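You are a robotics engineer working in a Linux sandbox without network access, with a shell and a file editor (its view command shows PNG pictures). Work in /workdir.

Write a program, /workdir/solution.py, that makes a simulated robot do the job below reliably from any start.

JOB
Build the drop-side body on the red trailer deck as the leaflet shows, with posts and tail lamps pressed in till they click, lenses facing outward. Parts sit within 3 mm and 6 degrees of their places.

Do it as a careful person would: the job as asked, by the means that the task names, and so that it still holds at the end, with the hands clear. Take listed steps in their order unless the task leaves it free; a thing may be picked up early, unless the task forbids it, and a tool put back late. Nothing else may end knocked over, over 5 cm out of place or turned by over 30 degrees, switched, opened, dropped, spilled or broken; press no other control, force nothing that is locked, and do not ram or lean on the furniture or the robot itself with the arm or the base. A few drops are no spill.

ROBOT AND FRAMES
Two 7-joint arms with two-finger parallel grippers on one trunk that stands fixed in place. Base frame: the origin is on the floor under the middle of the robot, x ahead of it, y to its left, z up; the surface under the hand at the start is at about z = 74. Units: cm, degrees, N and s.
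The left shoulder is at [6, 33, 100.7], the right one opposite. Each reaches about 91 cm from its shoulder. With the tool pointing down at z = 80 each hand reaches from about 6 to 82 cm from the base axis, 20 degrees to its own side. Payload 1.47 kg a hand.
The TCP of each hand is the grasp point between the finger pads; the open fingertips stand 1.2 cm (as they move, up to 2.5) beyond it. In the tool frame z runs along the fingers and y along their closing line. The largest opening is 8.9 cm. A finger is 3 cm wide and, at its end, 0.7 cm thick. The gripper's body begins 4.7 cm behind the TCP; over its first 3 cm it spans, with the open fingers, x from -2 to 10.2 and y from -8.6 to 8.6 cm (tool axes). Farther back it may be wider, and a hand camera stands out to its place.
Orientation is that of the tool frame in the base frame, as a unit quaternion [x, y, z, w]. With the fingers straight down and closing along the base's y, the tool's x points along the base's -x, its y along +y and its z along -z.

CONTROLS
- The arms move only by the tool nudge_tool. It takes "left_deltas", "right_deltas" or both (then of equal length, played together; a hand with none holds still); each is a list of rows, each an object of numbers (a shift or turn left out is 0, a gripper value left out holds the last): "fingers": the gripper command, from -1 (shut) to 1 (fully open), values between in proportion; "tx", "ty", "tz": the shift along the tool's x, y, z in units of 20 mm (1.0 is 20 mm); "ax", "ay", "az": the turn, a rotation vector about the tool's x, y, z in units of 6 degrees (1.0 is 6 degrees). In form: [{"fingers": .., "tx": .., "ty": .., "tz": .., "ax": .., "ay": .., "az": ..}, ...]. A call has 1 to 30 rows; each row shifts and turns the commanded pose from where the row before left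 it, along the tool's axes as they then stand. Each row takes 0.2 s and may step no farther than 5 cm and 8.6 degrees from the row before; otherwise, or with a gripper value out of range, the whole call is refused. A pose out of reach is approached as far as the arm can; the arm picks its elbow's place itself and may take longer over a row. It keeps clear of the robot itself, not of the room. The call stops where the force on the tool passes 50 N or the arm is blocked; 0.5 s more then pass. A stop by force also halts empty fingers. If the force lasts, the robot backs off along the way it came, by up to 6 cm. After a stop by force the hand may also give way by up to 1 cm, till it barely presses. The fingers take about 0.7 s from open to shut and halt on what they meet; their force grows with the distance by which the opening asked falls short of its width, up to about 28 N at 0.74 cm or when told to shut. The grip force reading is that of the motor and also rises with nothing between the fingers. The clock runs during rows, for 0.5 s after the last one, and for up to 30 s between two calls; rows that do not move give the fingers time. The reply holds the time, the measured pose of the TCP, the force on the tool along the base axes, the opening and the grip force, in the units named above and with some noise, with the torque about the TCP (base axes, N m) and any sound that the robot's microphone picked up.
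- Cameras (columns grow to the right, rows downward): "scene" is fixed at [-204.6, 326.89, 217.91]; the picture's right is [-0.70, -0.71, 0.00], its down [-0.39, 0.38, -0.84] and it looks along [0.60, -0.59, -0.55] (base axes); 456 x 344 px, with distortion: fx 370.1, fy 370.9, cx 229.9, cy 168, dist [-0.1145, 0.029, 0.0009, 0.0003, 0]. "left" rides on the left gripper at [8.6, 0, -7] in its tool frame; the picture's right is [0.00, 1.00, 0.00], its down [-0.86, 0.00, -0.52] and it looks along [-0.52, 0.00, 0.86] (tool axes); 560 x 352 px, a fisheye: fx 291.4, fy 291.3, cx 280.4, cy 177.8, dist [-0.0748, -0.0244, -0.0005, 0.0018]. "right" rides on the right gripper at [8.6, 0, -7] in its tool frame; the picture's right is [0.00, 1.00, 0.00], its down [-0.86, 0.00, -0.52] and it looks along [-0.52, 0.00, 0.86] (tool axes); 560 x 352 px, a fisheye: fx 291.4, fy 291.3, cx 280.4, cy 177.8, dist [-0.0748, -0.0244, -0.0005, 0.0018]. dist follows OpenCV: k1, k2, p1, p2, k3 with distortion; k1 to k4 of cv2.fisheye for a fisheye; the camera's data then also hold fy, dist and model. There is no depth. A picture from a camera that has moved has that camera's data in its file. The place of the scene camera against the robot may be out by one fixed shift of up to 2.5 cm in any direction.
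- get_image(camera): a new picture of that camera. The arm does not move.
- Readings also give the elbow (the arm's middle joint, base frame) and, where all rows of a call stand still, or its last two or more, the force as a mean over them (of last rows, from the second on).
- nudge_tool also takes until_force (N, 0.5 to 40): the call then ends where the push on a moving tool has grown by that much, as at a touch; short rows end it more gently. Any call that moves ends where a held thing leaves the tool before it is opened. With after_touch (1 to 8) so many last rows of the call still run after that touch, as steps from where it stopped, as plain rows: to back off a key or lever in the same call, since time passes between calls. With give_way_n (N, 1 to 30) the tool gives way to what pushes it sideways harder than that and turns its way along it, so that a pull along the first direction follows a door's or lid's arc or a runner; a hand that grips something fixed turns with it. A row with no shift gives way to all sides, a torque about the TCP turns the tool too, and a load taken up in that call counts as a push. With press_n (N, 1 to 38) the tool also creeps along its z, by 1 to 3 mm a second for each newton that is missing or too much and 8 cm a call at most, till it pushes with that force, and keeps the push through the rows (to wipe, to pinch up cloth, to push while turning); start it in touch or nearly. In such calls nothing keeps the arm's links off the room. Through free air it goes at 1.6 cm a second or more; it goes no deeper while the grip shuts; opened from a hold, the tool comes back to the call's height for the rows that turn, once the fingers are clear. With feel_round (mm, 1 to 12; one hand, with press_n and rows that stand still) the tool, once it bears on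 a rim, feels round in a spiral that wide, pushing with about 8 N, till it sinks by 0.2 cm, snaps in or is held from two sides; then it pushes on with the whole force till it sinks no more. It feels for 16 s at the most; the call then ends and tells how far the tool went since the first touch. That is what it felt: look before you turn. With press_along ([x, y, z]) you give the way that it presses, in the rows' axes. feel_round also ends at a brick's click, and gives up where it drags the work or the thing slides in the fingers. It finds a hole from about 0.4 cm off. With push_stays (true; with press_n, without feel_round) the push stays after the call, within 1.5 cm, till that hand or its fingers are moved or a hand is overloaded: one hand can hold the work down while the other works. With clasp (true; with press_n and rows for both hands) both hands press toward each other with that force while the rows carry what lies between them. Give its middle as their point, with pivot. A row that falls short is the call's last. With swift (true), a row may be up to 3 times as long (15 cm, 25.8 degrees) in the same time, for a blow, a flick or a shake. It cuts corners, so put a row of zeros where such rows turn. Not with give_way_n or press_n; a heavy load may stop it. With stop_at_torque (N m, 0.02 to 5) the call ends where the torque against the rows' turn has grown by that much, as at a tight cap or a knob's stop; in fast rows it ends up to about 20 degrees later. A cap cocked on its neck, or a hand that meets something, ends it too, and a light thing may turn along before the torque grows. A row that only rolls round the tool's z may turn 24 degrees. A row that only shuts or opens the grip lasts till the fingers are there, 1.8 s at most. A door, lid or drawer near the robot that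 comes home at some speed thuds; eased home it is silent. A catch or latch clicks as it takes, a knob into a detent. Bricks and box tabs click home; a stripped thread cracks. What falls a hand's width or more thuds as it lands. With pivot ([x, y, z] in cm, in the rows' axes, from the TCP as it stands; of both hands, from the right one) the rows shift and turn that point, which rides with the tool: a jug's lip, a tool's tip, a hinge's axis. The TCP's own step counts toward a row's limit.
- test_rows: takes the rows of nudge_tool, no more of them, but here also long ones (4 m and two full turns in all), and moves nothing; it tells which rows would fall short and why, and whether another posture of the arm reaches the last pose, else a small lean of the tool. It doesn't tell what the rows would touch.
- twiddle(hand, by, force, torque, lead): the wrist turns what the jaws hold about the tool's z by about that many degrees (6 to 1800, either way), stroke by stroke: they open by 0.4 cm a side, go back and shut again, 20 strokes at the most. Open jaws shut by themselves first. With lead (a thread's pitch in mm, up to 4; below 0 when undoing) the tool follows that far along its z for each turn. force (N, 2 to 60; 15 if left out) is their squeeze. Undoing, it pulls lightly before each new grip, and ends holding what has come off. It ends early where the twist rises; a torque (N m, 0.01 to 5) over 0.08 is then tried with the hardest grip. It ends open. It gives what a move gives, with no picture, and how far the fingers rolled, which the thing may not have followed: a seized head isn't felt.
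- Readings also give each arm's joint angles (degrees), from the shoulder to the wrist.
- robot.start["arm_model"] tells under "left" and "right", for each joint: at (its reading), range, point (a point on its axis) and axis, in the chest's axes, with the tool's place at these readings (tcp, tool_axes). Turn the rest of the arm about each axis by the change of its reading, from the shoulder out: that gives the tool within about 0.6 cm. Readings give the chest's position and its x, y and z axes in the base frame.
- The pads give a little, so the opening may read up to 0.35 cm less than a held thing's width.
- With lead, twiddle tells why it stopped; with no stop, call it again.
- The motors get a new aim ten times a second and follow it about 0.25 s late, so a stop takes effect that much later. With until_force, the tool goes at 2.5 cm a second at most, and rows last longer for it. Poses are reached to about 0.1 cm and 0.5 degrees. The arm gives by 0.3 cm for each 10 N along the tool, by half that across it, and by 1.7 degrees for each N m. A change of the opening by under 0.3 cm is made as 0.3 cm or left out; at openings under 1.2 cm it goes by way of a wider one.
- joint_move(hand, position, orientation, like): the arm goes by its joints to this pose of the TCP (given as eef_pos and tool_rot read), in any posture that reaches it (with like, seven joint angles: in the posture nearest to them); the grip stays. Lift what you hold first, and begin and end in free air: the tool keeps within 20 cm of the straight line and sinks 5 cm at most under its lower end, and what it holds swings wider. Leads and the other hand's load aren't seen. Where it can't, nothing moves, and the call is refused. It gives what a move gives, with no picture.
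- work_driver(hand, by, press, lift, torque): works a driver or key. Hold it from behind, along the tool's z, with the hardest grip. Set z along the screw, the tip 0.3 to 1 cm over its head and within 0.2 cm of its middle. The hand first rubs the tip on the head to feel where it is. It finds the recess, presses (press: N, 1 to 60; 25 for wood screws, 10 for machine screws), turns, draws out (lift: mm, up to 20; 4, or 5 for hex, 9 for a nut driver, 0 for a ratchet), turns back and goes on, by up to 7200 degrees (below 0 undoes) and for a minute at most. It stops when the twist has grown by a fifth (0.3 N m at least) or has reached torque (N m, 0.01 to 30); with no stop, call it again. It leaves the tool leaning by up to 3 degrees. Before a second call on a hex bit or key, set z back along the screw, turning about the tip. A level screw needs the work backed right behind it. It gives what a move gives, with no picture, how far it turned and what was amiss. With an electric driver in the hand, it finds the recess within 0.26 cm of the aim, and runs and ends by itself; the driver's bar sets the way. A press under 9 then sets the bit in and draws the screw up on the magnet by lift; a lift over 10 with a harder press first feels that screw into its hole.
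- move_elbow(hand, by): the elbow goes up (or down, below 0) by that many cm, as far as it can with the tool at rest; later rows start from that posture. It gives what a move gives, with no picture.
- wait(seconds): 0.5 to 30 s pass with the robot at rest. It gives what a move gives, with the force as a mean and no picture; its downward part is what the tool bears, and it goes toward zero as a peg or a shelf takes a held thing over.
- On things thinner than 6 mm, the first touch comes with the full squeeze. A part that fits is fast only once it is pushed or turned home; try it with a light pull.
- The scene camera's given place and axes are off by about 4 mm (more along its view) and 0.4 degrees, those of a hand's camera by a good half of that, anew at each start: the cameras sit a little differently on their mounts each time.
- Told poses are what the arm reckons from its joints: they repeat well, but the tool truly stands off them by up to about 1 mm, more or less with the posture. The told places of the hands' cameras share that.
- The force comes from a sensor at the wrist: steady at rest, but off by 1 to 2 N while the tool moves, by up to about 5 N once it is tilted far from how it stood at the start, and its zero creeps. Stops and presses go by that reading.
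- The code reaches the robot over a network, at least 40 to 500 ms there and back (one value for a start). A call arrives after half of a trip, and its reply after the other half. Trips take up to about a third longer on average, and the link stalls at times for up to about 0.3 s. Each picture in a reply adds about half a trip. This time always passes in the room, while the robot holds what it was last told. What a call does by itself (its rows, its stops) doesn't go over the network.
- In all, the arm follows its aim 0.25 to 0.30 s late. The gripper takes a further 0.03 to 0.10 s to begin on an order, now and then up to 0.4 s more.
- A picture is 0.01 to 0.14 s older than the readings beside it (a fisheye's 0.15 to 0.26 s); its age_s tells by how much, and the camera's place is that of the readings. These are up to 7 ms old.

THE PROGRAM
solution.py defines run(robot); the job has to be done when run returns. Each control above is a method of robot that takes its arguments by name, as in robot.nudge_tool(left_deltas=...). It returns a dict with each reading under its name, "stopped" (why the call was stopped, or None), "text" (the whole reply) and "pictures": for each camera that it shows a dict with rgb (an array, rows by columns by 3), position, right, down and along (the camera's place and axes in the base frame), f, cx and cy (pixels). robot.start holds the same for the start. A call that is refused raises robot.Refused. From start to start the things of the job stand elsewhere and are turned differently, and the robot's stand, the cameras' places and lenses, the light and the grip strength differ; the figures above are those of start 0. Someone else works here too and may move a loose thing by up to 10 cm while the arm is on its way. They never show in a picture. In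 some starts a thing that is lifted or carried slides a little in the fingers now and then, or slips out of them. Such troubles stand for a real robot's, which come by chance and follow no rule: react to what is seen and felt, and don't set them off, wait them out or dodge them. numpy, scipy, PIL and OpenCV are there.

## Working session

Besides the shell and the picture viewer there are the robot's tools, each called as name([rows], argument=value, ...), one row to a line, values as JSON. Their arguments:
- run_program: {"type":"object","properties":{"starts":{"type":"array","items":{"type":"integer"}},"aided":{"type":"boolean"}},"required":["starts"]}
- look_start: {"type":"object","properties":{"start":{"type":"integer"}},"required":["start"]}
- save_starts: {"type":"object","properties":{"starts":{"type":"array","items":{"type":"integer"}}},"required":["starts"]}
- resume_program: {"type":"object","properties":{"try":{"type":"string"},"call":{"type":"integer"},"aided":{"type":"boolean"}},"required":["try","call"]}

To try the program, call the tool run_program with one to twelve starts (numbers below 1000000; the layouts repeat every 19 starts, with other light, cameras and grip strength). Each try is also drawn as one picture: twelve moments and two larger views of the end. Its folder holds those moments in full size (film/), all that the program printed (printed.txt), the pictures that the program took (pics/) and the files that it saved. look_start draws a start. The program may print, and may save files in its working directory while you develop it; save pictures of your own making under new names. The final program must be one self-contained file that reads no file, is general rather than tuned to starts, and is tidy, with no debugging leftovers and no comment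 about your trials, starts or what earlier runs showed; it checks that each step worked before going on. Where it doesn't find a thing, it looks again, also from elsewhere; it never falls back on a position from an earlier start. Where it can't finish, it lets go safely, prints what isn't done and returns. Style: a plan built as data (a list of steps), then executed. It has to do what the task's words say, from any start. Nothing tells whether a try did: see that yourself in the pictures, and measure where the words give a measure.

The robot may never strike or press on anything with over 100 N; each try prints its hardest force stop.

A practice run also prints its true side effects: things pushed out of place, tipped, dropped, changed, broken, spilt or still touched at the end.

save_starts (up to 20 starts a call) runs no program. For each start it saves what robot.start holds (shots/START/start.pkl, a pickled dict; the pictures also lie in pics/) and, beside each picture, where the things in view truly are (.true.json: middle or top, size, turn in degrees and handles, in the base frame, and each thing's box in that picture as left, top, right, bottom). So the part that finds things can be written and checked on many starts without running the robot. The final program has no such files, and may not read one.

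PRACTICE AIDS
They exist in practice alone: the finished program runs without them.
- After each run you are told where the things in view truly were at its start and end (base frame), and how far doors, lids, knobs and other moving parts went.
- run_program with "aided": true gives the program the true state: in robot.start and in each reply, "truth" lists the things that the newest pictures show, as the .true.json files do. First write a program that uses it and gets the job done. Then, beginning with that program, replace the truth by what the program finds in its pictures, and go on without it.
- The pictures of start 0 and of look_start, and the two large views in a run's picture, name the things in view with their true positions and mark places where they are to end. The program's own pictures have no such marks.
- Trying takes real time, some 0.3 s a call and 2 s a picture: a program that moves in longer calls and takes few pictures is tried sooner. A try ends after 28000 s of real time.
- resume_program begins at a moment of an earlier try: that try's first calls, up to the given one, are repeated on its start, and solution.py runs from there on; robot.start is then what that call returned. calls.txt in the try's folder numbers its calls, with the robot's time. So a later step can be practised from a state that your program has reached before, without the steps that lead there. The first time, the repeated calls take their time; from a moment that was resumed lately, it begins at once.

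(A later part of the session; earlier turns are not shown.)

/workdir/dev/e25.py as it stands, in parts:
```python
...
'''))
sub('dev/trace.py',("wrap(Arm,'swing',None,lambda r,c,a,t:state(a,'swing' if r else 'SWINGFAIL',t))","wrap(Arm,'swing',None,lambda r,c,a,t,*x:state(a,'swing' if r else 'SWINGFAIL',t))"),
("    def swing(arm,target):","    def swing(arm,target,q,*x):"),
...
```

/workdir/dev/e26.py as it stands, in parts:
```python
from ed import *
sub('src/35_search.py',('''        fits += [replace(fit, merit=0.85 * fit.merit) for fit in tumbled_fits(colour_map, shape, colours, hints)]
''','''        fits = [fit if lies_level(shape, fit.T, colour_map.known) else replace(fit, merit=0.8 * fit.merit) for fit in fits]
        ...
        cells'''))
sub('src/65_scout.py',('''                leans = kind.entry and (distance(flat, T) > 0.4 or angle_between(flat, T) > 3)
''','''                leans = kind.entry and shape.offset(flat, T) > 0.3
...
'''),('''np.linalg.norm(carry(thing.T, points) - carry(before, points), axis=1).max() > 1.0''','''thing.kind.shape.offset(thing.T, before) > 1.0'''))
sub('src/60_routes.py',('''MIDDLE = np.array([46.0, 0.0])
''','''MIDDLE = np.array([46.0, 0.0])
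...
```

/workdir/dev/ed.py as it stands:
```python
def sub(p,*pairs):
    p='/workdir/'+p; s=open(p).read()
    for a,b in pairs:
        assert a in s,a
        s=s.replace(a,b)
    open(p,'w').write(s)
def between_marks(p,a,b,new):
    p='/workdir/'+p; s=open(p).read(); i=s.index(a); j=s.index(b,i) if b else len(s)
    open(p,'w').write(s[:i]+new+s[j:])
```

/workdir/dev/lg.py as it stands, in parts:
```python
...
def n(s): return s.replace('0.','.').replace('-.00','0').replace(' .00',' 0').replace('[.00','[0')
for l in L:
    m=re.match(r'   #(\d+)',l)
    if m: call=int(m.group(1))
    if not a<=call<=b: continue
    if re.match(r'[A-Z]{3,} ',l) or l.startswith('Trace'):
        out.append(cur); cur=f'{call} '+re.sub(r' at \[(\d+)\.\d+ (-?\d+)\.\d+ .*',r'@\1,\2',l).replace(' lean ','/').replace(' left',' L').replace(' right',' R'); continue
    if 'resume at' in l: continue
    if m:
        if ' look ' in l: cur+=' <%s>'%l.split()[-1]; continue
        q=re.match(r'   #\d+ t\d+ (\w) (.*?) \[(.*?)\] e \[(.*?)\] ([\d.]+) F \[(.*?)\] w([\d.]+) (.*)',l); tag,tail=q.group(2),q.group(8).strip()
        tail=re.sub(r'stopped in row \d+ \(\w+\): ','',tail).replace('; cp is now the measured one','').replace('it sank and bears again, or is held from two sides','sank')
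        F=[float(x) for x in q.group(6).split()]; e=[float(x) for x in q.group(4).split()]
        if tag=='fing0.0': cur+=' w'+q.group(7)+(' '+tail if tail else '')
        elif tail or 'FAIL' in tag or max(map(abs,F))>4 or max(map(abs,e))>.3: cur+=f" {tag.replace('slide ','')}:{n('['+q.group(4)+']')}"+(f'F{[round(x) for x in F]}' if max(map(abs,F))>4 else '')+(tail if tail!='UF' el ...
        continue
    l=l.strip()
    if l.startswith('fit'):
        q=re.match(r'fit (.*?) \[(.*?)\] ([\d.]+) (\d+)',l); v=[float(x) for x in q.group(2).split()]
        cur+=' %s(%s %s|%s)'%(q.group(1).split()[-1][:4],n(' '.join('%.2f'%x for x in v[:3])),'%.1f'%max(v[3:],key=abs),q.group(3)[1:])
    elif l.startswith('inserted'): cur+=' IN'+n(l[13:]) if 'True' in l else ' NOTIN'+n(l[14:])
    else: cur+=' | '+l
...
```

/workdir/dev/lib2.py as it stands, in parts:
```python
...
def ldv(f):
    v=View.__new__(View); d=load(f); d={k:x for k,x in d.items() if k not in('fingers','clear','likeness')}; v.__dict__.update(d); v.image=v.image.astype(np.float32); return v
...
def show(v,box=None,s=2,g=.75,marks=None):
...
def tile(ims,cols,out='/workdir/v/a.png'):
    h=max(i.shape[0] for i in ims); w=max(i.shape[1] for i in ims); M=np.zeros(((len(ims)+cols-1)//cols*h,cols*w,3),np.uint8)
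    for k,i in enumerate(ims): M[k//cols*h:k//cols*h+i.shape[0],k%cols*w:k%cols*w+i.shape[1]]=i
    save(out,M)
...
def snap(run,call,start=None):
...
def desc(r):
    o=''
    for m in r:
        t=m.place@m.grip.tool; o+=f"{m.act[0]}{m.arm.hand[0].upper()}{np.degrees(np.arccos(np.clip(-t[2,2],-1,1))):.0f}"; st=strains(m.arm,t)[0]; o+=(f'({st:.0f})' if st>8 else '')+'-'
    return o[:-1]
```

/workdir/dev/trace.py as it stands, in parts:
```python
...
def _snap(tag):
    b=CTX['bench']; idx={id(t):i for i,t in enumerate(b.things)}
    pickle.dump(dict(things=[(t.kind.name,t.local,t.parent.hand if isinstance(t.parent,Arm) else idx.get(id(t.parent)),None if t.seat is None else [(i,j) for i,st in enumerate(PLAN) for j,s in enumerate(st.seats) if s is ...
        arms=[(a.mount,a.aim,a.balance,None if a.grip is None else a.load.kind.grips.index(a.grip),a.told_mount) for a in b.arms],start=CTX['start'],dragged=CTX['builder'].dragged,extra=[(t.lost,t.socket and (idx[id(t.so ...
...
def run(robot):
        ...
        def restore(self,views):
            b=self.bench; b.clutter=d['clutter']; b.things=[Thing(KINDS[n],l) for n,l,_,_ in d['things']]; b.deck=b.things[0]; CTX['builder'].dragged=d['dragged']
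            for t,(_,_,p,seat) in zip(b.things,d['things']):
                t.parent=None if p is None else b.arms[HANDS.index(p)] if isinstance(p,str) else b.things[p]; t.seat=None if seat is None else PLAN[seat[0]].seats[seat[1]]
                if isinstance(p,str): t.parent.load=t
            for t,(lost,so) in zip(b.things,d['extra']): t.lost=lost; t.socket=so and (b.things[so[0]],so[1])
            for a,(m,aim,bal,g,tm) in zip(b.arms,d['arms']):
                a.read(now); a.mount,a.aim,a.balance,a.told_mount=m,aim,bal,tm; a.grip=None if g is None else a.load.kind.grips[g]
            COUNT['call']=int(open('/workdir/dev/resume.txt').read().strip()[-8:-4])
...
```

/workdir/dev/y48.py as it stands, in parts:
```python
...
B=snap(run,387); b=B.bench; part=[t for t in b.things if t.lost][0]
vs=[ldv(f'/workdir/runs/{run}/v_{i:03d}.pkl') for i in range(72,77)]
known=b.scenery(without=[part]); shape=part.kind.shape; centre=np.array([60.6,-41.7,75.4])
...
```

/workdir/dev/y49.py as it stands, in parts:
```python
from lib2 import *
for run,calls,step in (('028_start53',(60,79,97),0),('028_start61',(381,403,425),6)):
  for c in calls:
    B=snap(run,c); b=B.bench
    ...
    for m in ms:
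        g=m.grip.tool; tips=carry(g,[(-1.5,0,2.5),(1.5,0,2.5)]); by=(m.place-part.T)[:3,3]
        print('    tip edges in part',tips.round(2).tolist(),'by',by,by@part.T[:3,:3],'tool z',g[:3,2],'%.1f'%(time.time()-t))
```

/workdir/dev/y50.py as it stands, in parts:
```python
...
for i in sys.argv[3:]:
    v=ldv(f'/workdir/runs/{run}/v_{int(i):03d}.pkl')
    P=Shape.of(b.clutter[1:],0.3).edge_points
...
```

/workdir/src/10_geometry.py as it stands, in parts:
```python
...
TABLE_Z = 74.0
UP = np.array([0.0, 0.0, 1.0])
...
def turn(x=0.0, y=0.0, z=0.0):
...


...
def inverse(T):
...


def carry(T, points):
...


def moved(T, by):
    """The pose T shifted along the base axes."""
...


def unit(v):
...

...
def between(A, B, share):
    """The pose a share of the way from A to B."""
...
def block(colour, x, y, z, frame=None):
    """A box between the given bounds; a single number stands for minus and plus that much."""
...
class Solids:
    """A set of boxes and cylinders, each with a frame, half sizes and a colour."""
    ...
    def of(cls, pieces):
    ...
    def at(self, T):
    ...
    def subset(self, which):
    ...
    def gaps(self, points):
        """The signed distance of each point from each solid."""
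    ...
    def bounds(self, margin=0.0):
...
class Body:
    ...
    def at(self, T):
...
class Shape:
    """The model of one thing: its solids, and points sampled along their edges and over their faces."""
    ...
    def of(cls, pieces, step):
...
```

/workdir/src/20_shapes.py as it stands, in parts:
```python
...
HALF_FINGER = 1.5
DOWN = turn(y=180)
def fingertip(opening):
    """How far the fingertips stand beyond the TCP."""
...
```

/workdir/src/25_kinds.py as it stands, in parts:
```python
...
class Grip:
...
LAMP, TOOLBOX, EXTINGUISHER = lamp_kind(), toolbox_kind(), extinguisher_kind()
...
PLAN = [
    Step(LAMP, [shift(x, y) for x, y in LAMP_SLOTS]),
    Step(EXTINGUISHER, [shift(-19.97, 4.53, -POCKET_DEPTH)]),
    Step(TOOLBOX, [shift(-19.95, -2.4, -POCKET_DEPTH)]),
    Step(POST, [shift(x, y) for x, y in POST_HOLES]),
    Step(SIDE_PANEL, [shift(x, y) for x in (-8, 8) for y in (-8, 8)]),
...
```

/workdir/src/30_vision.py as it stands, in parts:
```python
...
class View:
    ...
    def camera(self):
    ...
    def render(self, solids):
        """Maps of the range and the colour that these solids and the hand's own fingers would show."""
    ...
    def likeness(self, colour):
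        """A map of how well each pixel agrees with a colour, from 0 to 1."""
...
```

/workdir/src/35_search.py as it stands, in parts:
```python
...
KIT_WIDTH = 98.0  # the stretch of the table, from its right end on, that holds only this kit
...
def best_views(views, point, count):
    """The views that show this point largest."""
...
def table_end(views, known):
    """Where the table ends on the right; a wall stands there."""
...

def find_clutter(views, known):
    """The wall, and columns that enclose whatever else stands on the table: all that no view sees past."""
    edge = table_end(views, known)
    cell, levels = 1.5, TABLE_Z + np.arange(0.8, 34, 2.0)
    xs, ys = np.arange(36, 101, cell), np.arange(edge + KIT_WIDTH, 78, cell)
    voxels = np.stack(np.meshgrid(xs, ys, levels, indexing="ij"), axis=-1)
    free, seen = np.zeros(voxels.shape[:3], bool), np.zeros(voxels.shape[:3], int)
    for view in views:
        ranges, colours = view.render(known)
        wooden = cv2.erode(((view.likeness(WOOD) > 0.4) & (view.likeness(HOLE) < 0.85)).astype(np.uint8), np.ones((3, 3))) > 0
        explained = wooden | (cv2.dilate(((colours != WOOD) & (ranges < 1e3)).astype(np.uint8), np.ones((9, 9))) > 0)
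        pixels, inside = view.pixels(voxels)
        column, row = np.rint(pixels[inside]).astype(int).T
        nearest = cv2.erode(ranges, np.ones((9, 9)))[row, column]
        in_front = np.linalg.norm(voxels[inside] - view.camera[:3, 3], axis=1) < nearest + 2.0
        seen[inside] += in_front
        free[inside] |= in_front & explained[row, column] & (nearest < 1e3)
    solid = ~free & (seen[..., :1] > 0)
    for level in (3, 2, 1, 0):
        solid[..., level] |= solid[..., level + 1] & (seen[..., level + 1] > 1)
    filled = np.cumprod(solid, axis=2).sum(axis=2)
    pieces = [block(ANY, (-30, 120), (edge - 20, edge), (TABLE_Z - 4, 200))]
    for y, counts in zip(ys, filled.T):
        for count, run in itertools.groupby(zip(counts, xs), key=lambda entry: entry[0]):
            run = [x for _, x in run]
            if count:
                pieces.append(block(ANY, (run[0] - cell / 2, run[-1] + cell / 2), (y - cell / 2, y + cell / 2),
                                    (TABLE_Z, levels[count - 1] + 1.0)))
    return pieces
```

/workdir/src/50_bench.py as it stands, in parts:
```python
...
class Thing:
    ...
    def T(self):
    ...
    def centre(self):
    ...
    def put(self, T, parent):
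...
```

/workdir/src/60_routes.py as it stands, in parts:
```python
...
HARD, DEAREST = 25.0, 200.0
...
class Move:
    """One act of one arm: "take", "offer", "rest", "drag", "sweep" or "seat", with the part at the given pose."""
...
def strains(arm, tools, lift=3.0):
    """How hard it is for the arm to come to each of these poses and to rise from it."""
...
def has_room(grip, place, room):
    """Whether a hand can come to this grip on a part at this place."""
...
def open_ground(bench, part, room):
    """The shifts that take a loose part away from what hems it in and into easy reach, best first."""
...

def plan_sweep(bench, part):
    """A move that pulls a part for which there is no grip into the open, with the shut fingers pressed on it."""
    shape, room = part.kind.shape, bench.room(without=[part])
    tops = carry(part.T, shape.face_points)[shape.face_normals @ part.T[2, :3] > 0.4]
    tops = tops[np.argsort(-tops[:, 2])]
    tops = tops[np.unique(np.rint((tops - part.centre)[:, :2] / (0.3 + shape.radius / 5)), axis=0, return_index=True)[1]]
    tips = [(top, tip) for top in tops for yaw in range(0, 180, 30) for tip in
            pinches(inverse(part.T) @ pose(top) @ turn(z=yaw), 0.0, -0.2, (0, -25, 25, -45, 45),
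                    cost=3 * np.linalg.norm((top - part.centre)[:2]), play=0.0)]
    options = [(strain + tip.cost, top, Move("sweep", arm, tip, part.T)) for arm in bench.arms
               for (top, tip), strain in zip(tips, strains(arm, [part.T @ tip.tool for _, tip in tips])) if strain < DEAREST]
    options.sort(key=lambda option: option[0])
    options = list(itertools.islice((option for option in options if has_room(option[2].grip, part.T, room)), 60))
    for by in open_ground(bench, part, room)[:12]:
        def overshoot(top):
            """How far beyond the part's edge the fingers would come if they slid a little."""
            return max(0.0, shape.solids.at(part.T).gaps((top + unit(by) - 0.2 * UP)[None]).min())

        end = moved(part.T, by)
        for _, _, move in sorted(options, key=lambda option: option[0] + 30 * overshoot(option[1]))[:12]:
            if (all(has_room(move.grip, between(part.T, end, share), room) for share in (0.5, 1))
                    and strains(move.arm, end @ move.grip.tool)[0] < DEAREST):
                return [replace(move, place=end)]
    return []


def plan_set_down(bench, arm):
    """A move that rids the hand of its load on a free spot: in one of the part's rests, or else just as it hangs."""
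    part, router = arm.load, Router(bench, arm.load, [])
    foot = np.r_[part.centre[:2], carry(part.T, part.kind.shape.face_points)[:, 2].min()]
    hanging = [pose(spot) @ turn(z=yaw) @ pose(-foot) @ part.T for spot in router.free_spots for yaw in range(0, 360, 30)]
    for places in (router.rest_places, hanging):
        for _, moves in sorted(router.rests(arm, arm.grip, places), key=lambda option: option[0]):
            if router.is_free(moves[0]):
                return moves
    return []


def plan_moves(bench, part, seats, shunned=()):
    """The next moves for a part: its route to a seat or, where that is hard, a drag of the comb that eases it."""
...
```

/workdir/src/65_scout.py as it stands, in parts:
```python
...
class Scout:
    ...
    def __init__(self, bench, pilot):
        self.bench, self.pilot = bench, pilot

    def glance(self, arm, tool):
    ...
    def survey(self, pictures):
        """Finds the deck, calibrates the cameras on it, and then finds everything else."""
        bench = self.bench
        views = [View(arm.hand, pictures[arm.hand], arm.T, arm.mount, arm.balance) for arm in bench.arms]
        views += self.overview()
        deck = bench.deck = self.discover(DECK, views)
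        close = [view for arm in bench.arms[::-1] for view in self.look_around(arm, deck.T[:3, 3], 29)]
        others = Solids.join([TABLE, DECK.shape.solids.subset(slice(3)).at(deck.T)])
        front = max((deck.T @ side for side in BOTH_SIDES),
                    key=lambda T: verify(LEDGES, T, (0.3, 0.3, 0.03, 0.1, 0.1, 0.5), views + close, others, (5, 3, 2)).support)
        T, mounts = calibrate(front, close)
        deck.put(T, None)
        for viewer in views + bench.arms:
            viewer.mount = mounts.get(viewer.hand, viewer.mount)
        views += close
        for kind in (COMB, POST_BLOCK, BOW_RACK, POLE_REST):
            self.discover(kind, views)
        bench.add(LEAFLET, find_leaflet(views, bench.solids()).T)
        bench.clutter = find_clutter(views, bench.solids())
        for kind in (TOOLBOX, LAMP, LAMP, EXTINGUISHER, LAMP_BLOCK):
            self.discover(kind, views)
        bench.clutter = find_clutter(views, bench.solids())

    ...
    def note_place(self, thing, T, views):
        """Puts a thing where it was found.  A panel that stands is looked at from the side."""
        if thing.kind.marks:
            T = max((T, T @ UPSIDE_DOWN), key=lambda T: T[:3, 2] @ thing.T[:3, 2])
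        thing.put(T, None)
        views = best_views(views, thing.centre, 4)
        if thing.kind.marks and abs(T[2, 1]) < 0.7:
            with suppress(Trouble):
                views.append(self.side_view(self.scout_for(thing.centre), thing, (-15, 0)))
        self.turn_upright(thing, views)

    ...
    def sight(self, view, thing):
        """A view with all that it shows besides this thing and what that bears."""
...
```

View /workdir/v/a.png

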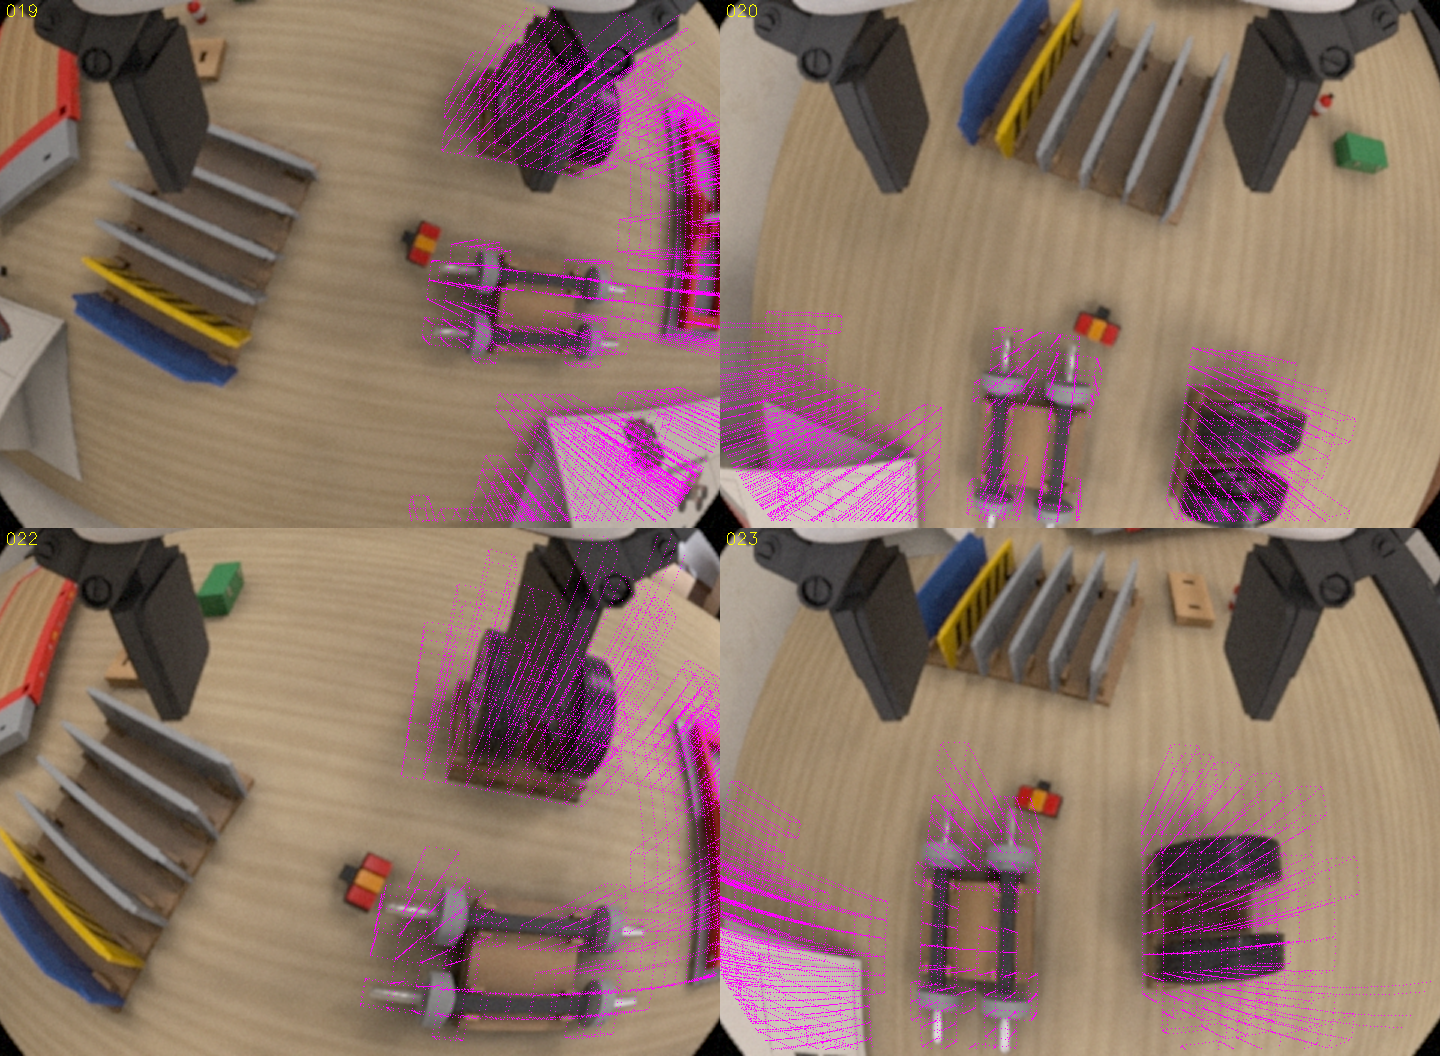

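```bash
cd /workdir && for f in $(grep -l "^SWEEP" runs/*/log.txt); do echo $f; grep -E "^SWEEP|FOUND|slide u2.5|slide p4" $f | grep -B1 -A3 "^SWEEP" | sed -E 's/; cp is now the measured one//; s/stopped in row [0-9]+ \((left|right)\)://; s/ t[0-9]+ / /; s/  +/ /g' | cut -c1-170; done
```

```text
runs/021_start1/log.txt
SWEEP tail lamp left lean 0 at [54.84 12.58 74.70] real 182
 #89 l slide u2.5 [57.80 12.42 77.71] e [-0.02 0.00 1.31] 0.2 F [-0. 0. 1.] w0.00 UF 
 #90 l slide p4 [55.09 13.11 77.70] e [0.17 -0.08 0.00] 0.4 F [ 2. -1. 4.] w0.00 
 FOUND [55.36 12.58 74.60] up [-1.00 0.00 0.00] NoneType truth None
SWEEP tail lamp left lean 0 at [47.06 12.54 74.70] real 258
 #110 l slide u2.5 [55.23 12.19 77.74] e [-0.00 -0.01 1.34] 0.1 F [ 0. -0. 1.] w0.00 UF 
 #111 l slide p4 [47.18 12.15 77.72] e [-0.05 -0.05 -0.02] 0.3 F [ 2. -0. 4.] w0.00 
 FOUND [47.80 12.52 74.60] up [-1.00 0.00 0.00] NoneType truth None
runs/022_start1/log.txt
SWEEP post right lean 25 at [70.01 -28.09 74.80] real 415
 #370 r slide u2.5 [69.91 -24.92 77.20] e [0.10 -0.05 0.57] 0.2 F [ 2. -0. 1.] w0.00 UF 
 #371 r slide p4 [71.29 -22.30 76.84] e [-0.02 -0.03 -0.35] 0.1 F [-2. -3. 5.] w0.00 
 FOUND [72.35 -37.94 74.80] up [-1.00 0.00 0.00] NoneType truth ('[0.15 0.04 0.00]', 90)
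runs/026_start34/log.txt
SWEEP tail lamp left lean 0 at [63.26 42.33 74.50] real 220
 #65 l slide u2.5 [68.21 44.79 77.68] e [-0.09 -0.07 1.28] 0.4 F [0. 0. 0.] w0.00 UF 
 #66 l slide p4 [63.98 42.51 77.67] e [0.01 0.15 -0.01] 0.4 F [1. 1. 4.] w0.00 
 FOUND [63.89 42.97 74.60] up [1.00 0.00 0.00] NoneType truth None
runs/027_start42/log.txt
 FOUND [55.34 -24.76 76.00] up [0.11 -0.65 -0.75] NoneType truth None
SWEEP tail lamp right lean 0 at [48.27 -20.58 76.22] real 481
 #120 r slide u2.5 [55.16 -24.21 79.54] e [-0.07 -0.01 2.24] 0.2 F [-0. 0. 1.] w0.00 UF 
 #121 r slide p4 [48.28 -20.17 76.45] e [-0.02 0.03 -3.10] 0.3 F [ 2. -2. 5.] w0.00 
 FOUND [57.02 -20.28 78.72] up [0.00 -0.00 1.00] Thing truth None
runs/028_start49/log.txt
SWEEP toolbox left lean 0 at [53.04 41.09 74.00] real 347
 #108 l slide u2.5 [54.39 46.66 79.59] e [-0.02 -0.06 1.34] 0.2 F [ 1. 1. -0.] w0.00 UF 
 #109 l slide p4 [52.40 38.88 79.58] e [0.06 -0.11 -0.01] 0.3 F [1. 2. 4.] w0.00 
 FOUND [53.05 41.00 75.53] up [0.00 0.00 1.00] NoneType truth None
runs/028_start53/log.txt
SWEEP tail lamp left lean 25 at [70.24 40.41 74.50] real 222
 #65 l slide u2.5 [67.46 45.10 78.04] e [0.03 0.02 1.24] 0.2 F [ 0. -0. 0.] w0.00 UF 
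 #66 l slide p4 [69.94 40.89 76.86] e [0.01 0.14 -1.18] 0.3 F [-0. 2. 4.] w0.00 
 FOUND [68.39 45.09 74.60] up [1.00 0.00 0.00] NoneType truth None
SWEEP tail lamp left lean 25 at [70.81 40.47 74.50] real 284
 #83 l slide u2.5 [68.05 45.18 78.06] e [0.03 0.03 1.26] 0.2 F [ 0. -0. 0.] w0.00 UF 
 #84 l slide p4 [70.49 40.94 76.84] e [-0.03 0.12 -1.22] 0.4 F [-1. 2. 4.] w0.00 
 FOUND [68.90 45.09 74.60] up [1.00 0.00 0.00] NoneType truth None
SWEEP tail lamp left lean 25 at [71.32 40.46 74.50] real 340
 #100 l slide u2.5 [68.17 44.14 77.54] e [-0.08 0.05 1.25] 0.3 F [ 0. -0. -0.] w0.00 UF 
 #101 l slide p4 [70.73 39.84 76.84] e [-0.02 0.08 -0.71] 0.3 F [-1. 2. 5.] w0.00 
 FOUND [69.30 45.04 74.60] up [1.00 0.00 0.00] NoneType truth None
runs/028_start61/log.txt
 FOUND [79.89 22.41 75.16] up [-0.00 0.93 0.36] NoneType truth None
SWEEP headboard left lean 25 at [89.62 24.92 73.94] real 1167
 #386 l slide u2.5 [78.87 23.18 78.65] e [-0.06 -0.01 1.14] 0.3 F [ 1. 0. -0.] w0.00 UF 
 #387 l slide p4 [85.79 27.32 77.57] e [-0.06 0.13 -1.08] 0.1 F [ 0. -0. 4.] w0.00 
 FOUND [85.99 24.45 74.49] up [0.04 0.99 -0.11] NoneType truth None
SWEEP headboard left lean 25 at [85.55 23.12 74.86] real 1235
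 #408 l slide u2.5 [83.11 23.14 77.55] e [-0.01 -0.02 0.85] 0.1 F [ 0. -0. 1.] w0.00 UF 
 #409 l slide p4 [85.96 22.47 77.17] e [-0.06 0.08 -0.37] 0.2 F [-1. 1. 4.] w0.00 
 FOUND [88.15 24.29 74.30] up [0.00 1.00 0.00] NoneType truth None
SWEEP headboard left lean 45 at [87.44 22.01 74.30] real 1293
 #430 l slide u2.5 [84.50 25.55 77.15] e [0.04 0.06 1.02] 0.3 F [1. 1. 1.] w0.00 UF 
 #431 l slide p4 [87.17 24.02 77.14] e [0.11 0.03 -0.01] 0.4 F [0. 2. 4.] w0.00 
 FOUND [90.66 22.82 74.30] up [0.00 1.00 0.00] NoneType truth None
SWEEP headboard left lean 45 at [89.48 19.90 74.30] real 1349
 #452 l slide u2.5 [87.62 22.30 77.15] e [0.08 -0.02 1.02] 0.3 F [1. 1. 1.] w0.00 UF 
 #453 l slide p4 [89.82 20.26 77.12] e [0.15 0.06 -0.03] 0.3 F [0. 2. 3.] w0.00 
 FOUND [92.31 21.65 74.30] up [0.00 1.00 0.00] NoneType truth None
SWEEP headboard left lean 45 at [90.48 18.37 74.30] real 1400
 #474 l slide u2.5 [88.35 23.05 77.13] e [0.07 -0.02 1.00] 0.2 F [1. 1. 1.] w0.00 UF 
 #475 l slide p4 [89.82 20.50 77.13] e [0.04 0.03 0.00] 0.1 F [0. 2. 4.] w0.00 
 FOUND [92.48 21.61 74.30] up [0.00 1.00 0.00] NoneType truth None
SWEEP headboard left lean 45 at [90.64 18.36 74.30] real 1449
 #496 l slide u2.5 [88.45 23.06 77.13] e [0.00 0.00 1.00] 0.2 F [1. 1. 2.] w0.00 UF 
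 #497 l slide p4 [89.95 20.53 77.15] e [0.00 0.07 0.02] 0.1 F [0. 2. 4.] w0.00 
 FOUND [92.90 21.22 74.30] up [0.00 1.00 0.00] NoneType truth None
SWEEP headboard left lean 45 at [90.33 17.72 74.30] real 1503
 #518 l slide u2.5 [88.93 22.70 77.14] e [0.05 -0.02 1.01] 0.3 F [1. 1. 2.] w0.00 UF 
 #519 l slide p4 [89.76 19.86 77.12] e [0.10 0.04 -0.03] 0.3 F [1. 2. 4.] w0.00 
 FOUND [92.96 21.26 74.30] up [0.00 1.00 0.00] NoneType truth None
SWEEP headboard left lean 45 at [90.39 17.77 74.30] real 1561
 #540 l slide u2.5 [88.99 22.72 77.11] e [0.04 -0.04 0.98] 0.3 F [1. 1. 2.] w0.00 UF 
 #541 l slide p4 [89.88 19.89 77.11] e [0.15 0.03 0.00] 0.4 F [0. 2. 4.] w0.00 
 FOUND [92.99 21.17 74.30] up [0.00 1.00 0.00] NoneType truth None
SWEEP headboard left lean 45 at [90.42 17.68 74.30] real 1613
 #562 l slide u2.5 [89.04 22.69 77.13] e [0.06 0.01 1.00] 0.2 F [1. 1. 2.] w0.00 UF 
 #563 l slide p4 [89.92 19.78 77.12] e [0.16 0.00 -0.01] 0.2 F [0. 2. 4.] w0.00 
 FOUND [93.08 21.17 74.30] up [0.00 1.00 0.00] NoneType truth None
SWEEP headboard left lean 45 at [90.51 17.68 74.30] real 1667
 #584 l slide u2.5 [89.12 22.64 77.11] e [0.05 -0.03 0.98] 0.2 F [1. 0. 2.] w0.00 UF 
 #585 l slide p4 [90.04 19.80 77.14] e [0.19 0.03 0.03] 0.2 F [-0. 2. 4.] w0.00 
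 FOUND [93.20 21.16 74.30] up [0.00 1.00 0.00] NoneType truth None
SWEEP headboard left lean 45 at [90.63 17.68 74.30] real 1720
 #606 l slide u2.5 [89.23 22.67 77.13] e [0.03 -0.01 1.00] 0.3 F [1. 1. 2.] w0.00 UF 
 #607 l slide p4 [90.12 19.76 77.12] e [0.15 -0.02 -0.01] 0.2 F [0. 2. 4.] w0.00 
```

```bash
cd /workdir/dev && cat > e27.py <<'EOF'
from ed import *
between_marks('src/60_routes.py','def plan_sweep','def plan_set_down','''def pokes(part):
    """Ways to set the shut fingers on top of a part: pairs of the point touched and the grip."""
    shape, tips = part.kind.shape, [(x, y, fingertip(0)) for x in (-HALF_FINGER, HALF_FINGER) for y in (-0.7, 0.7)]
    tops = carry(part.T, shape.face_points)[shape.face_normals @ part.T[2, :3] > 0.4]
    tops = tops[np.argsort(-tops[:, 2])]
    tops = tops[np.unique(np.rint((tops - part.centre)[:, :2] / (0.3 + shape.radius / 5)), axis=0, return_index=True)[1]]
    leans = [(0, 0), (0, -25), (0, 25), (0, -45), (0, 45), (-22, 0), (22, 0)]
    for yaw, lean in itertools.product(range(0, 360, 30), leans):
        tool = turn(z=yaw) @ turn(*lean) @ DOWN
        corners = carry(tool, tips)
        lowest = corners[corners[:, 2] < corners[:, 2].min() + 0.05].mean(axis=0)
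        for top in tops:
            cost = (np.hypot(*lean) / 18) ** 2 + 3 * np.linalg.norm((top - part.centre)[:2])
            yield top, Grip(inverse(part.T) @ moved(tool, top + 0.2 * UP - lowest), 0.0, cost, play=0.0)


def plan_sweep(bench, part):
    """A move that pulls a part for which there is no grip into the open, with the shut fingers pressed on it."""
    solids, room = part.kind.shape.solids.at(part.T), bench.room(without=[part])
    tops, grips = zip(*pokes(part))
    options = [(strain + grip.cost, top, Move("sweep", arm, grip, part.T)) for arm in bench.arms
               for top, grip, strain in zip(tops, grips, strains(arm, [part.T @ grip.tool for grip in grips]))]
    options = sorted((option for option in options if option[0] < DEAREST), key=lambda option: option[0])
    options = list(itertools.islice((option for option in options if has_room(option[2].grip, part.T, room)), 80))
    for by in open_ground(bench, part, room)[:12]:
        def risk(option):
            """Its cost, raised if the fingers would leave the part by sliding a little."""
            return option[0] + 40 * max(0.0, solids.gaps((option[1] + unit(by) - 0.2 * UP)[None]).min())

        end = moved(part.T, by)
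        for _, _, move in sorted(options, key=risk)[:12]:
            if (all(has_room(move.grip, between(part.T, end, share), room) for share in (0.5, 1))
                    and strains(move.arm, end @ move.grip.tool)[0] < DEAREST):
                return [replace(move, place=end)]
    return []


''')
EOF
python e27.py; sed -i 's/\[(-1.5,0,2.5),(1.5,0,2.5)\]/[(x,y,2.5) for x in (-1.5,1.5) for y in (-.7,.7)]/' y49.py; OMP_NUM_THREADS=1 python y49.py
```

```text
028_start53 60 [67.81 45.04 74.6 ] [1. 0. 0.] comb [70.36 27.25 74.  ] clear [] 0.1
    tip edges in part [[0.39, -0.81, -0.8], [0.39, 0.56, -0.48], [1.66, -1.43, 1.85], [1.66, -0.07, 2.17]] by [ 2.5  -4.33  0.  ] [ 0.    3.42 -3.64] tool z [-0.91 -0.1   0.41] 1.1
028_start53 79 [68.39 45.09 74.6 ] [1. 0. 0.] comb [70.36 27.25 74.  ] clear [] 0.1
    tip edges in part [[0.39, -0.8, -0.57], [0.39, 0.55, -0.19], [1.66, -1.54, 2.04], [1.66, -0.19, 2.42]] by [ 2.5  -4.33  0.  ] [ 0.    3.58 -3.49] tool z [-0.91 -0.11  0.41] 1.2
028_start53 97 [68.9  45.09 74.6 ] [1. 0. 0.] comb [70.36 27.25 74.  ] clear [] 0.1
    tip edges in part [[0.39, -1.05, -1.06], [0.39, 0.3, -0.72], [1.66, -1.71, 1.58], [1.66, -0.35, 1.91]] by [ 2.5  -4.33  0.  ] [ 0.    3.46 -3.61] tool z [-0.91 -0.1   0.41] 1.1
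028_start61 381 [79.89 22.41 75.16] [-0.    0.93  0.36] comb [72.58 34.97 73.83] clear [array([-8.,  6.,  0.])] 0.1
    tip edges in part [[-0.84, 0.62, 4.07], [0.35, 0.36, 4.76], [0.59, 2.63, 2.37], [1.78, 2.37, 3.06]] by [-3.54  3.54  0.  ] [-1.45 -1.72  4.46] tool z [ 0.23 -0.72 -0.66] 0.7
028_start61 403 [85.99 24.45 74.49] [ 0.04  0.99 -0.11] comb [72.58 34.97 73.83] clear [array([-8.,  4.,  0.])] 0.1
    tip edges in part [[2.53, 1.14, 2.21], [2.72, 0.47, 0.99], [-0.43, 1.2, 1.72], [-0.24, 0.53, 0.5]] by [-4.33  2.5   0.  ] [ 3.16 -0.54 -3.84] tool z [-0.1  -0.88  0.47] 0.6
028_start61 425 [88.15 24.29 74.3 ] [0. 1. 0.] comb [72.58 34.97 73.83] clear [array([-6.,  4.,  0.])] 0.1
    tip edges in part [[-0.23, 0.5, 3.29], [-1.25, 0.5, 2.33], [-1.69, 2.62, 4.83], [-2.7, 2.62, 3.87]] by [-3.54 -3.54  0.  ] [-2.62  0.   -4.26] tool z [-0.49 -0.71  0.51] 0.5
```

```bash
cd /workdir/dev && cat > y51.py <<'EOF'
from lib2 import *
B=snap('028_start53',60); b=B.bench; part=[t for t in b.things if t.kind is LAMP and t.seat is None][0]
room=b.room(without=[part]); tops,grips=zip(*pokes(part)); arm=b.arms[0]
st=strains(arm,[part.T@g.tool for g in grips])
print(len(grips),np.isfinite(st).sum())
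import collections
r=collections.defaultdict(list)
for t,g,s in zip(tops,grips,st):
    if s<200 and has_room(g,part.T,room): r[tuple(carry(inverse(part.T),t).round(2))].append(round(s+g.cost))
for k,v in r.items(): print(k,sorted(v))
cl=Solids.of(b.clutter); near=cl.gaps(part.centre[None])[:,0]<7
for lo,hi in zip(*cl.subset(near).bounds()): print('   ',lo,hi)
print(part.T)
EOF
OMP_NUM_THREADS=1 python y51.py
```

```text
1512 1127
(np.float64(0.7), np.float64(-1.41), np.float64(0.19)) [6, 6, 10, 17, 19]
(np.float64(0.7), np.float64(-1.41), np.float64(0.44)) [6, 10, 19]
(np.float64(0.19), np.float64(-0.12), np.float64(-0.89)) [5, 5, 6, 7, 8, 18]
(np.float64(0.7), np.float64(-0.93), np.float64(0.19)) [4, 17]
(np.float64(0.19), np.float64(-0.37), np.float64(-0.89)) [5, 6, 7, 8]
(np.float64(0.19), np.float64(0.13), np.float64(-0.89)) [5, 6, 7, 7]
(np.float64(0.19), np.float64(-0.13), np.float64(-0.64)) [4, 5, 6, 7]
(np.float64(0.7), np.float64(-0.36), np.float64(0.44)) [4]
(np.float64(0.7), np.float64(-0.36), np.float64(0.69)) [5]
(np.float64(0.7), np.float64(-1.17), np.float64(0.69)) [5]
    [69.75 46.35 74.  ] [71.25 47.85 77.8 ]
    [71.25 46.35 74.  ] [72.75 47.85 85.8 ]
    [74.25 46.35 74.  ] [75.75 47.85 77.8 ]
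    [68.25 47.85 74.  ] [69.75 49.35 81.8 ]
    [69.75 47.85 74.  ] [71.25 49.35 79.8 ]
    [71.25 47.85 74.  ] [72.75 49.35 83.8 ]
    [72.75 47.85 74.  ] [74.25 49.35 81.8 ]
    [68.25 49.35 74.  ] [72.75 50.85 77.8 ]
    [72.75 49.35 74.  ] [74.25 50.85 81.8 ]
    [68.25 50.85 74.  ] [69.75 52.35 75.8 ]
    [69.75 50.85 74.  ] [71.25 52.35 77.8 ]
    [71.25 50.85 74.  ] [74.25 52.35 75.8 ]
[[-0.    0.97  0.23 67.74]
 [-0.   -0.23  0.97 44.75]
 [ 1.    0.    0.   74.5 ]
 [ 0.    0.    0.    1.  ]]
```

```bash
cd /workdir/dev && cat > e28.py <<'EOF'
from ed import *
between_marks('src/35_search.py','def find_clutter',None,'''class Clutter:
    """The wall, and columns that enclose whatever else stands on the table: all that no view has seen past."""

    CELL, LEVELS = 1.5, TABLE_Z + np.arange(0.8, 34, 2.0)

    def __init__(self, views, known):
        self.edge = table_end(views, known)
        self.xs, self.ys = np.arange(36, 101, self.CELL), np.arange(self.edge + KIT_WIDTH, 78, self.CELL)
        self.voxels = np.stack(np.meshgrid(self.xs, self.ys, self.LEVELS, indexing="ij"), axis=-1)
        self.free, self.seen = np.zeros(self.voxels.shape[:3], bool), np.zeros(self.voxels.shape[:3], int)
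        for view in views:
            self.seen += self.carve(view, known, 3)

    def carve(self, view, known, window):
        """Frees what lies before the bare table or a known thing, in a window of pixels; returns what is in sight."""
        ranges, colours = view.render(known)
        wooden = (view.likeness(WOOD) > 0.4) & (view.likeness(HOLE) < 0.85)
        familiar = cv2.dilate(((colours != WOOD) & (ranges < 1e3)).astype(np.uint8), np.ones((9, 9)))
        explained = cv2.erode(wooden.astype(np.uint8), np.ones((window, window))) | familiar
        pixels, in_sight = view.pixels(self.voxels)
        column, row = np.rint(np.where(in_sight[..., None], pixels, 0)).astype(int).transpose(3, 0, 1, 2)
        nearest = cv2.erode(ranges, np.ones((9, 9)))[row, column]
        in_sight &= np.linalg.norm(self.voxels - view.camera[:3, 3], axis=3) < nearest + 2.0
        self.free |= in_sight & (explained[row, column] > 0) & (nearest < 1e3)
        return in_sight

    def pieces(self):
        solid, half = ~self.free & (self.seen[..., :1] > 0), self.CELL / 2
        for level in (3, 2, 1, 0):
            solid[..., level] |= solid[..., level + 1] & (self.seen[..., level + 1] > 1)
        pieces = [block(ANY, (-30, 120), (self.edge - 20, self.edge), (TABLE_Z - 4, 200))]
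        for y, counts in zip(self.ys, np.cumprod(solid, axis=2).sum(axis=2).T):
            for count, run in itertools.groupby(zip(counts, self.xs), key=lambda entry: entry[0]):
                run = [x for _, x in run]
                if count:
                    pieces.append(block(ANY, (run[0] - half, run[-1] + half), (y - half, y + half),
                                        (TABLE_Z, self.LEVELS[count - 1] + 1.0)))
        return pieces
''')
sub('src/65_scout.py',('''        bench.clutter = find_clutter(views, bench.solids())
        for kind in (TOOLBOX''','''        bench.clutter = Clutter(views, bench.solids()).pieces()
        for kind in (TOOLBOX'''),('''        bench.clutter = find_clutter(views, bench.solids())
''','''        self.clutter = Clutter(views, bench.solids())
        bench.clutter = self.clutter.pieces()
'''),('''        self.bench, self.pilot = bench, pilot
''','''        self.bench, self.pilot, self.clutter = bench, pilot, None
'''),('''        """Puts a thing where it was found.  A panel that stands is looked at from the side."""
''','''        """Puts a thing where it was found, and learns what room it has.  A standing panel is seen from the side."""
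'''),('''        thing.put(T, None)
        views = best_views(views, thing.centre, 4)
''','''        thing.put(T, None)
        for view in views:
            self.clutter.carve(view, self.bench.solids(), 11)
        self.bench.clutter = self.clutter.pieces()
        views = best_views(views, thing.centre, 4)
'''))
sub('src/60_routes.py',('''3 * np.linalg.norm((top - part.centre)[:2])''','''5 * np.linalg.norm((top - heart)[:2])'''),
('''    leans = [(0, 0), (0, -25)''','''    heart = carry(part.T, np.average(shape.face_points, axis=0, weights=shape.face_areas))
    leans = [(0, 0), (0, -25)'''))
sub('dev/trace.py',("clutter=b.clutter,","clutter=b.clutter,voxels=CTX['builder'].scout.clutter.__dict__,"),
("b=self.bench; b.clutter=d['clutter'];","b=self.bench; b.clutter=d['clutter']; self.clutter=Clutter.__new__(Clutter); self.clutter.__dict__.update(d['voxels']);"))
EOF
python e28.py; cat > y52.py <<'EOF'
from lib2 import *
run='028_start53'; B=snap(run,60); b=B.bench
vs=[ldv(f'/workdir/runs/{run}/v_{i:03d}.pkl') for i in range(1,11)]
cal=ldv(f'/workdir/runs/{run}/v_016.pkl').mount; calr=ldv(f'/workdir/runs/{run}/v_017.pkl').mount
for v in vs: v.mount=cal if v.hand=='left' else calr
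B0=snap(run,sorted(int(f[-8:-4]) for f in glob.glob(f'/workdir/runs/{run}/s_*.pkl'))[0])
C=Clutter(vs,B0.bench.solids())
part=[t for t in b.things if t.kind is LAMP and t.seat is None][0]
def rep():
    b.clutter=C.pieces(); cl=Solids.of(b.clutter); near=cl.gaps(part.centre[None])[:,0]<6
    print(len(b.clutter),[(lo[:2].tolist(),round(hi[2],1)) for lo,hi in zip(*cl.subset(near).bounds())])
    print(desc(plan_moves(b,part,PLAN[0].seats)), [ (carry(m.grip.tool,(0,0,2.5)),(m.place-part.T)[:3,3]) for m in plan_sweep(b,part)])
rep()
t=time.time()
for i in range(19,24): C.carve(ldv(f'/workdir/runs/{run}/v_{i:03d}.pkl'),b.solids(),int(sys.argv[1]))
print(time.time()-t); rep()
ims=[]
for i in (19,20,22,23):
    v=ldv(f'/workdir/runs/{run}/v_{int(i):03d}.pkl'); P=Shape.of(b.clutter[1:],0.3).edge_points
    ims.append(show(v,(40,0,520,352),1.5,marks=[(P,(255,0,255))]))
tile(ims,2)
EOF
OMP_NUM_THREADS=1 python y52.py 11; grep -n "look\|resume" ../runs/028_start53/log.txt | head -24 | tr '\n' ' '
```

```text
215 [([69.75, 46.35000000000025], np.float64(79.8)), ([71.25, 46.35000000000025], np.float64(85.8)), ([68.25, 47.85000000000025], np.float64(81.8)), ([69.75, 47.85000000000025], np.float64(79.8)), ([71.25, 47.85000000000025], np.float64(83.8)), ([72.75, 47.85000000000025], np.float64(81.8)), ([68.25, 49.35000000000025], np.float64(79.8)), ([69.75, 49.35000000000025], np.float64(77.8)), ([68.25, 50.85000000000025], np.float64(75.8))]
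 [(array([ 1.02, -0.44,  0.69]), array([ 2.5 , -4.33,  0.  ]))]
0.25073671340942383
184 [([69.75, 46.35000000000025], np.float64(77.8)), ([69.75, 47.85000000000025], np.float64(77.8)), ([72.75, 47.85000000000025], np.float64(81.8)), ([68.25, 49.35000000000025], np.float64(79.8)), ([69.75, 49.35000000000025], np.float64(77.8)), ([68.25, 50.85000000000025], np.float64(75.8))]
tL0-oL49-tR56-sR15 [(array([ 0.9 , -0.36,  0.69]), array([-4.33, -2.5 ,  0.  ]))]
3:   #3 look l 001 5:   #5 look l 002 8:   #8 look r 003 10:   #10 look r 004 13:   #12 look r 005 15:   #14 look r 006 17:   #16 look r 007 19:   #18 look r 008 22:   #21 look l 009 24:   #23 look l 010 26:   #25 look l 011 28:   #27 look l 012 38:   #29 look l 013 40:   #31 look l 014 43:== resume at 31 48:   #35 look l 015 57:   #42 look l 016 62:   #45 look r 017 74:   #54 look r 018 84:== resume at 60 94:== resume at 67 99:   #71 look l 019 101:   #73 look l 020 103:   #75 look l 021 
```

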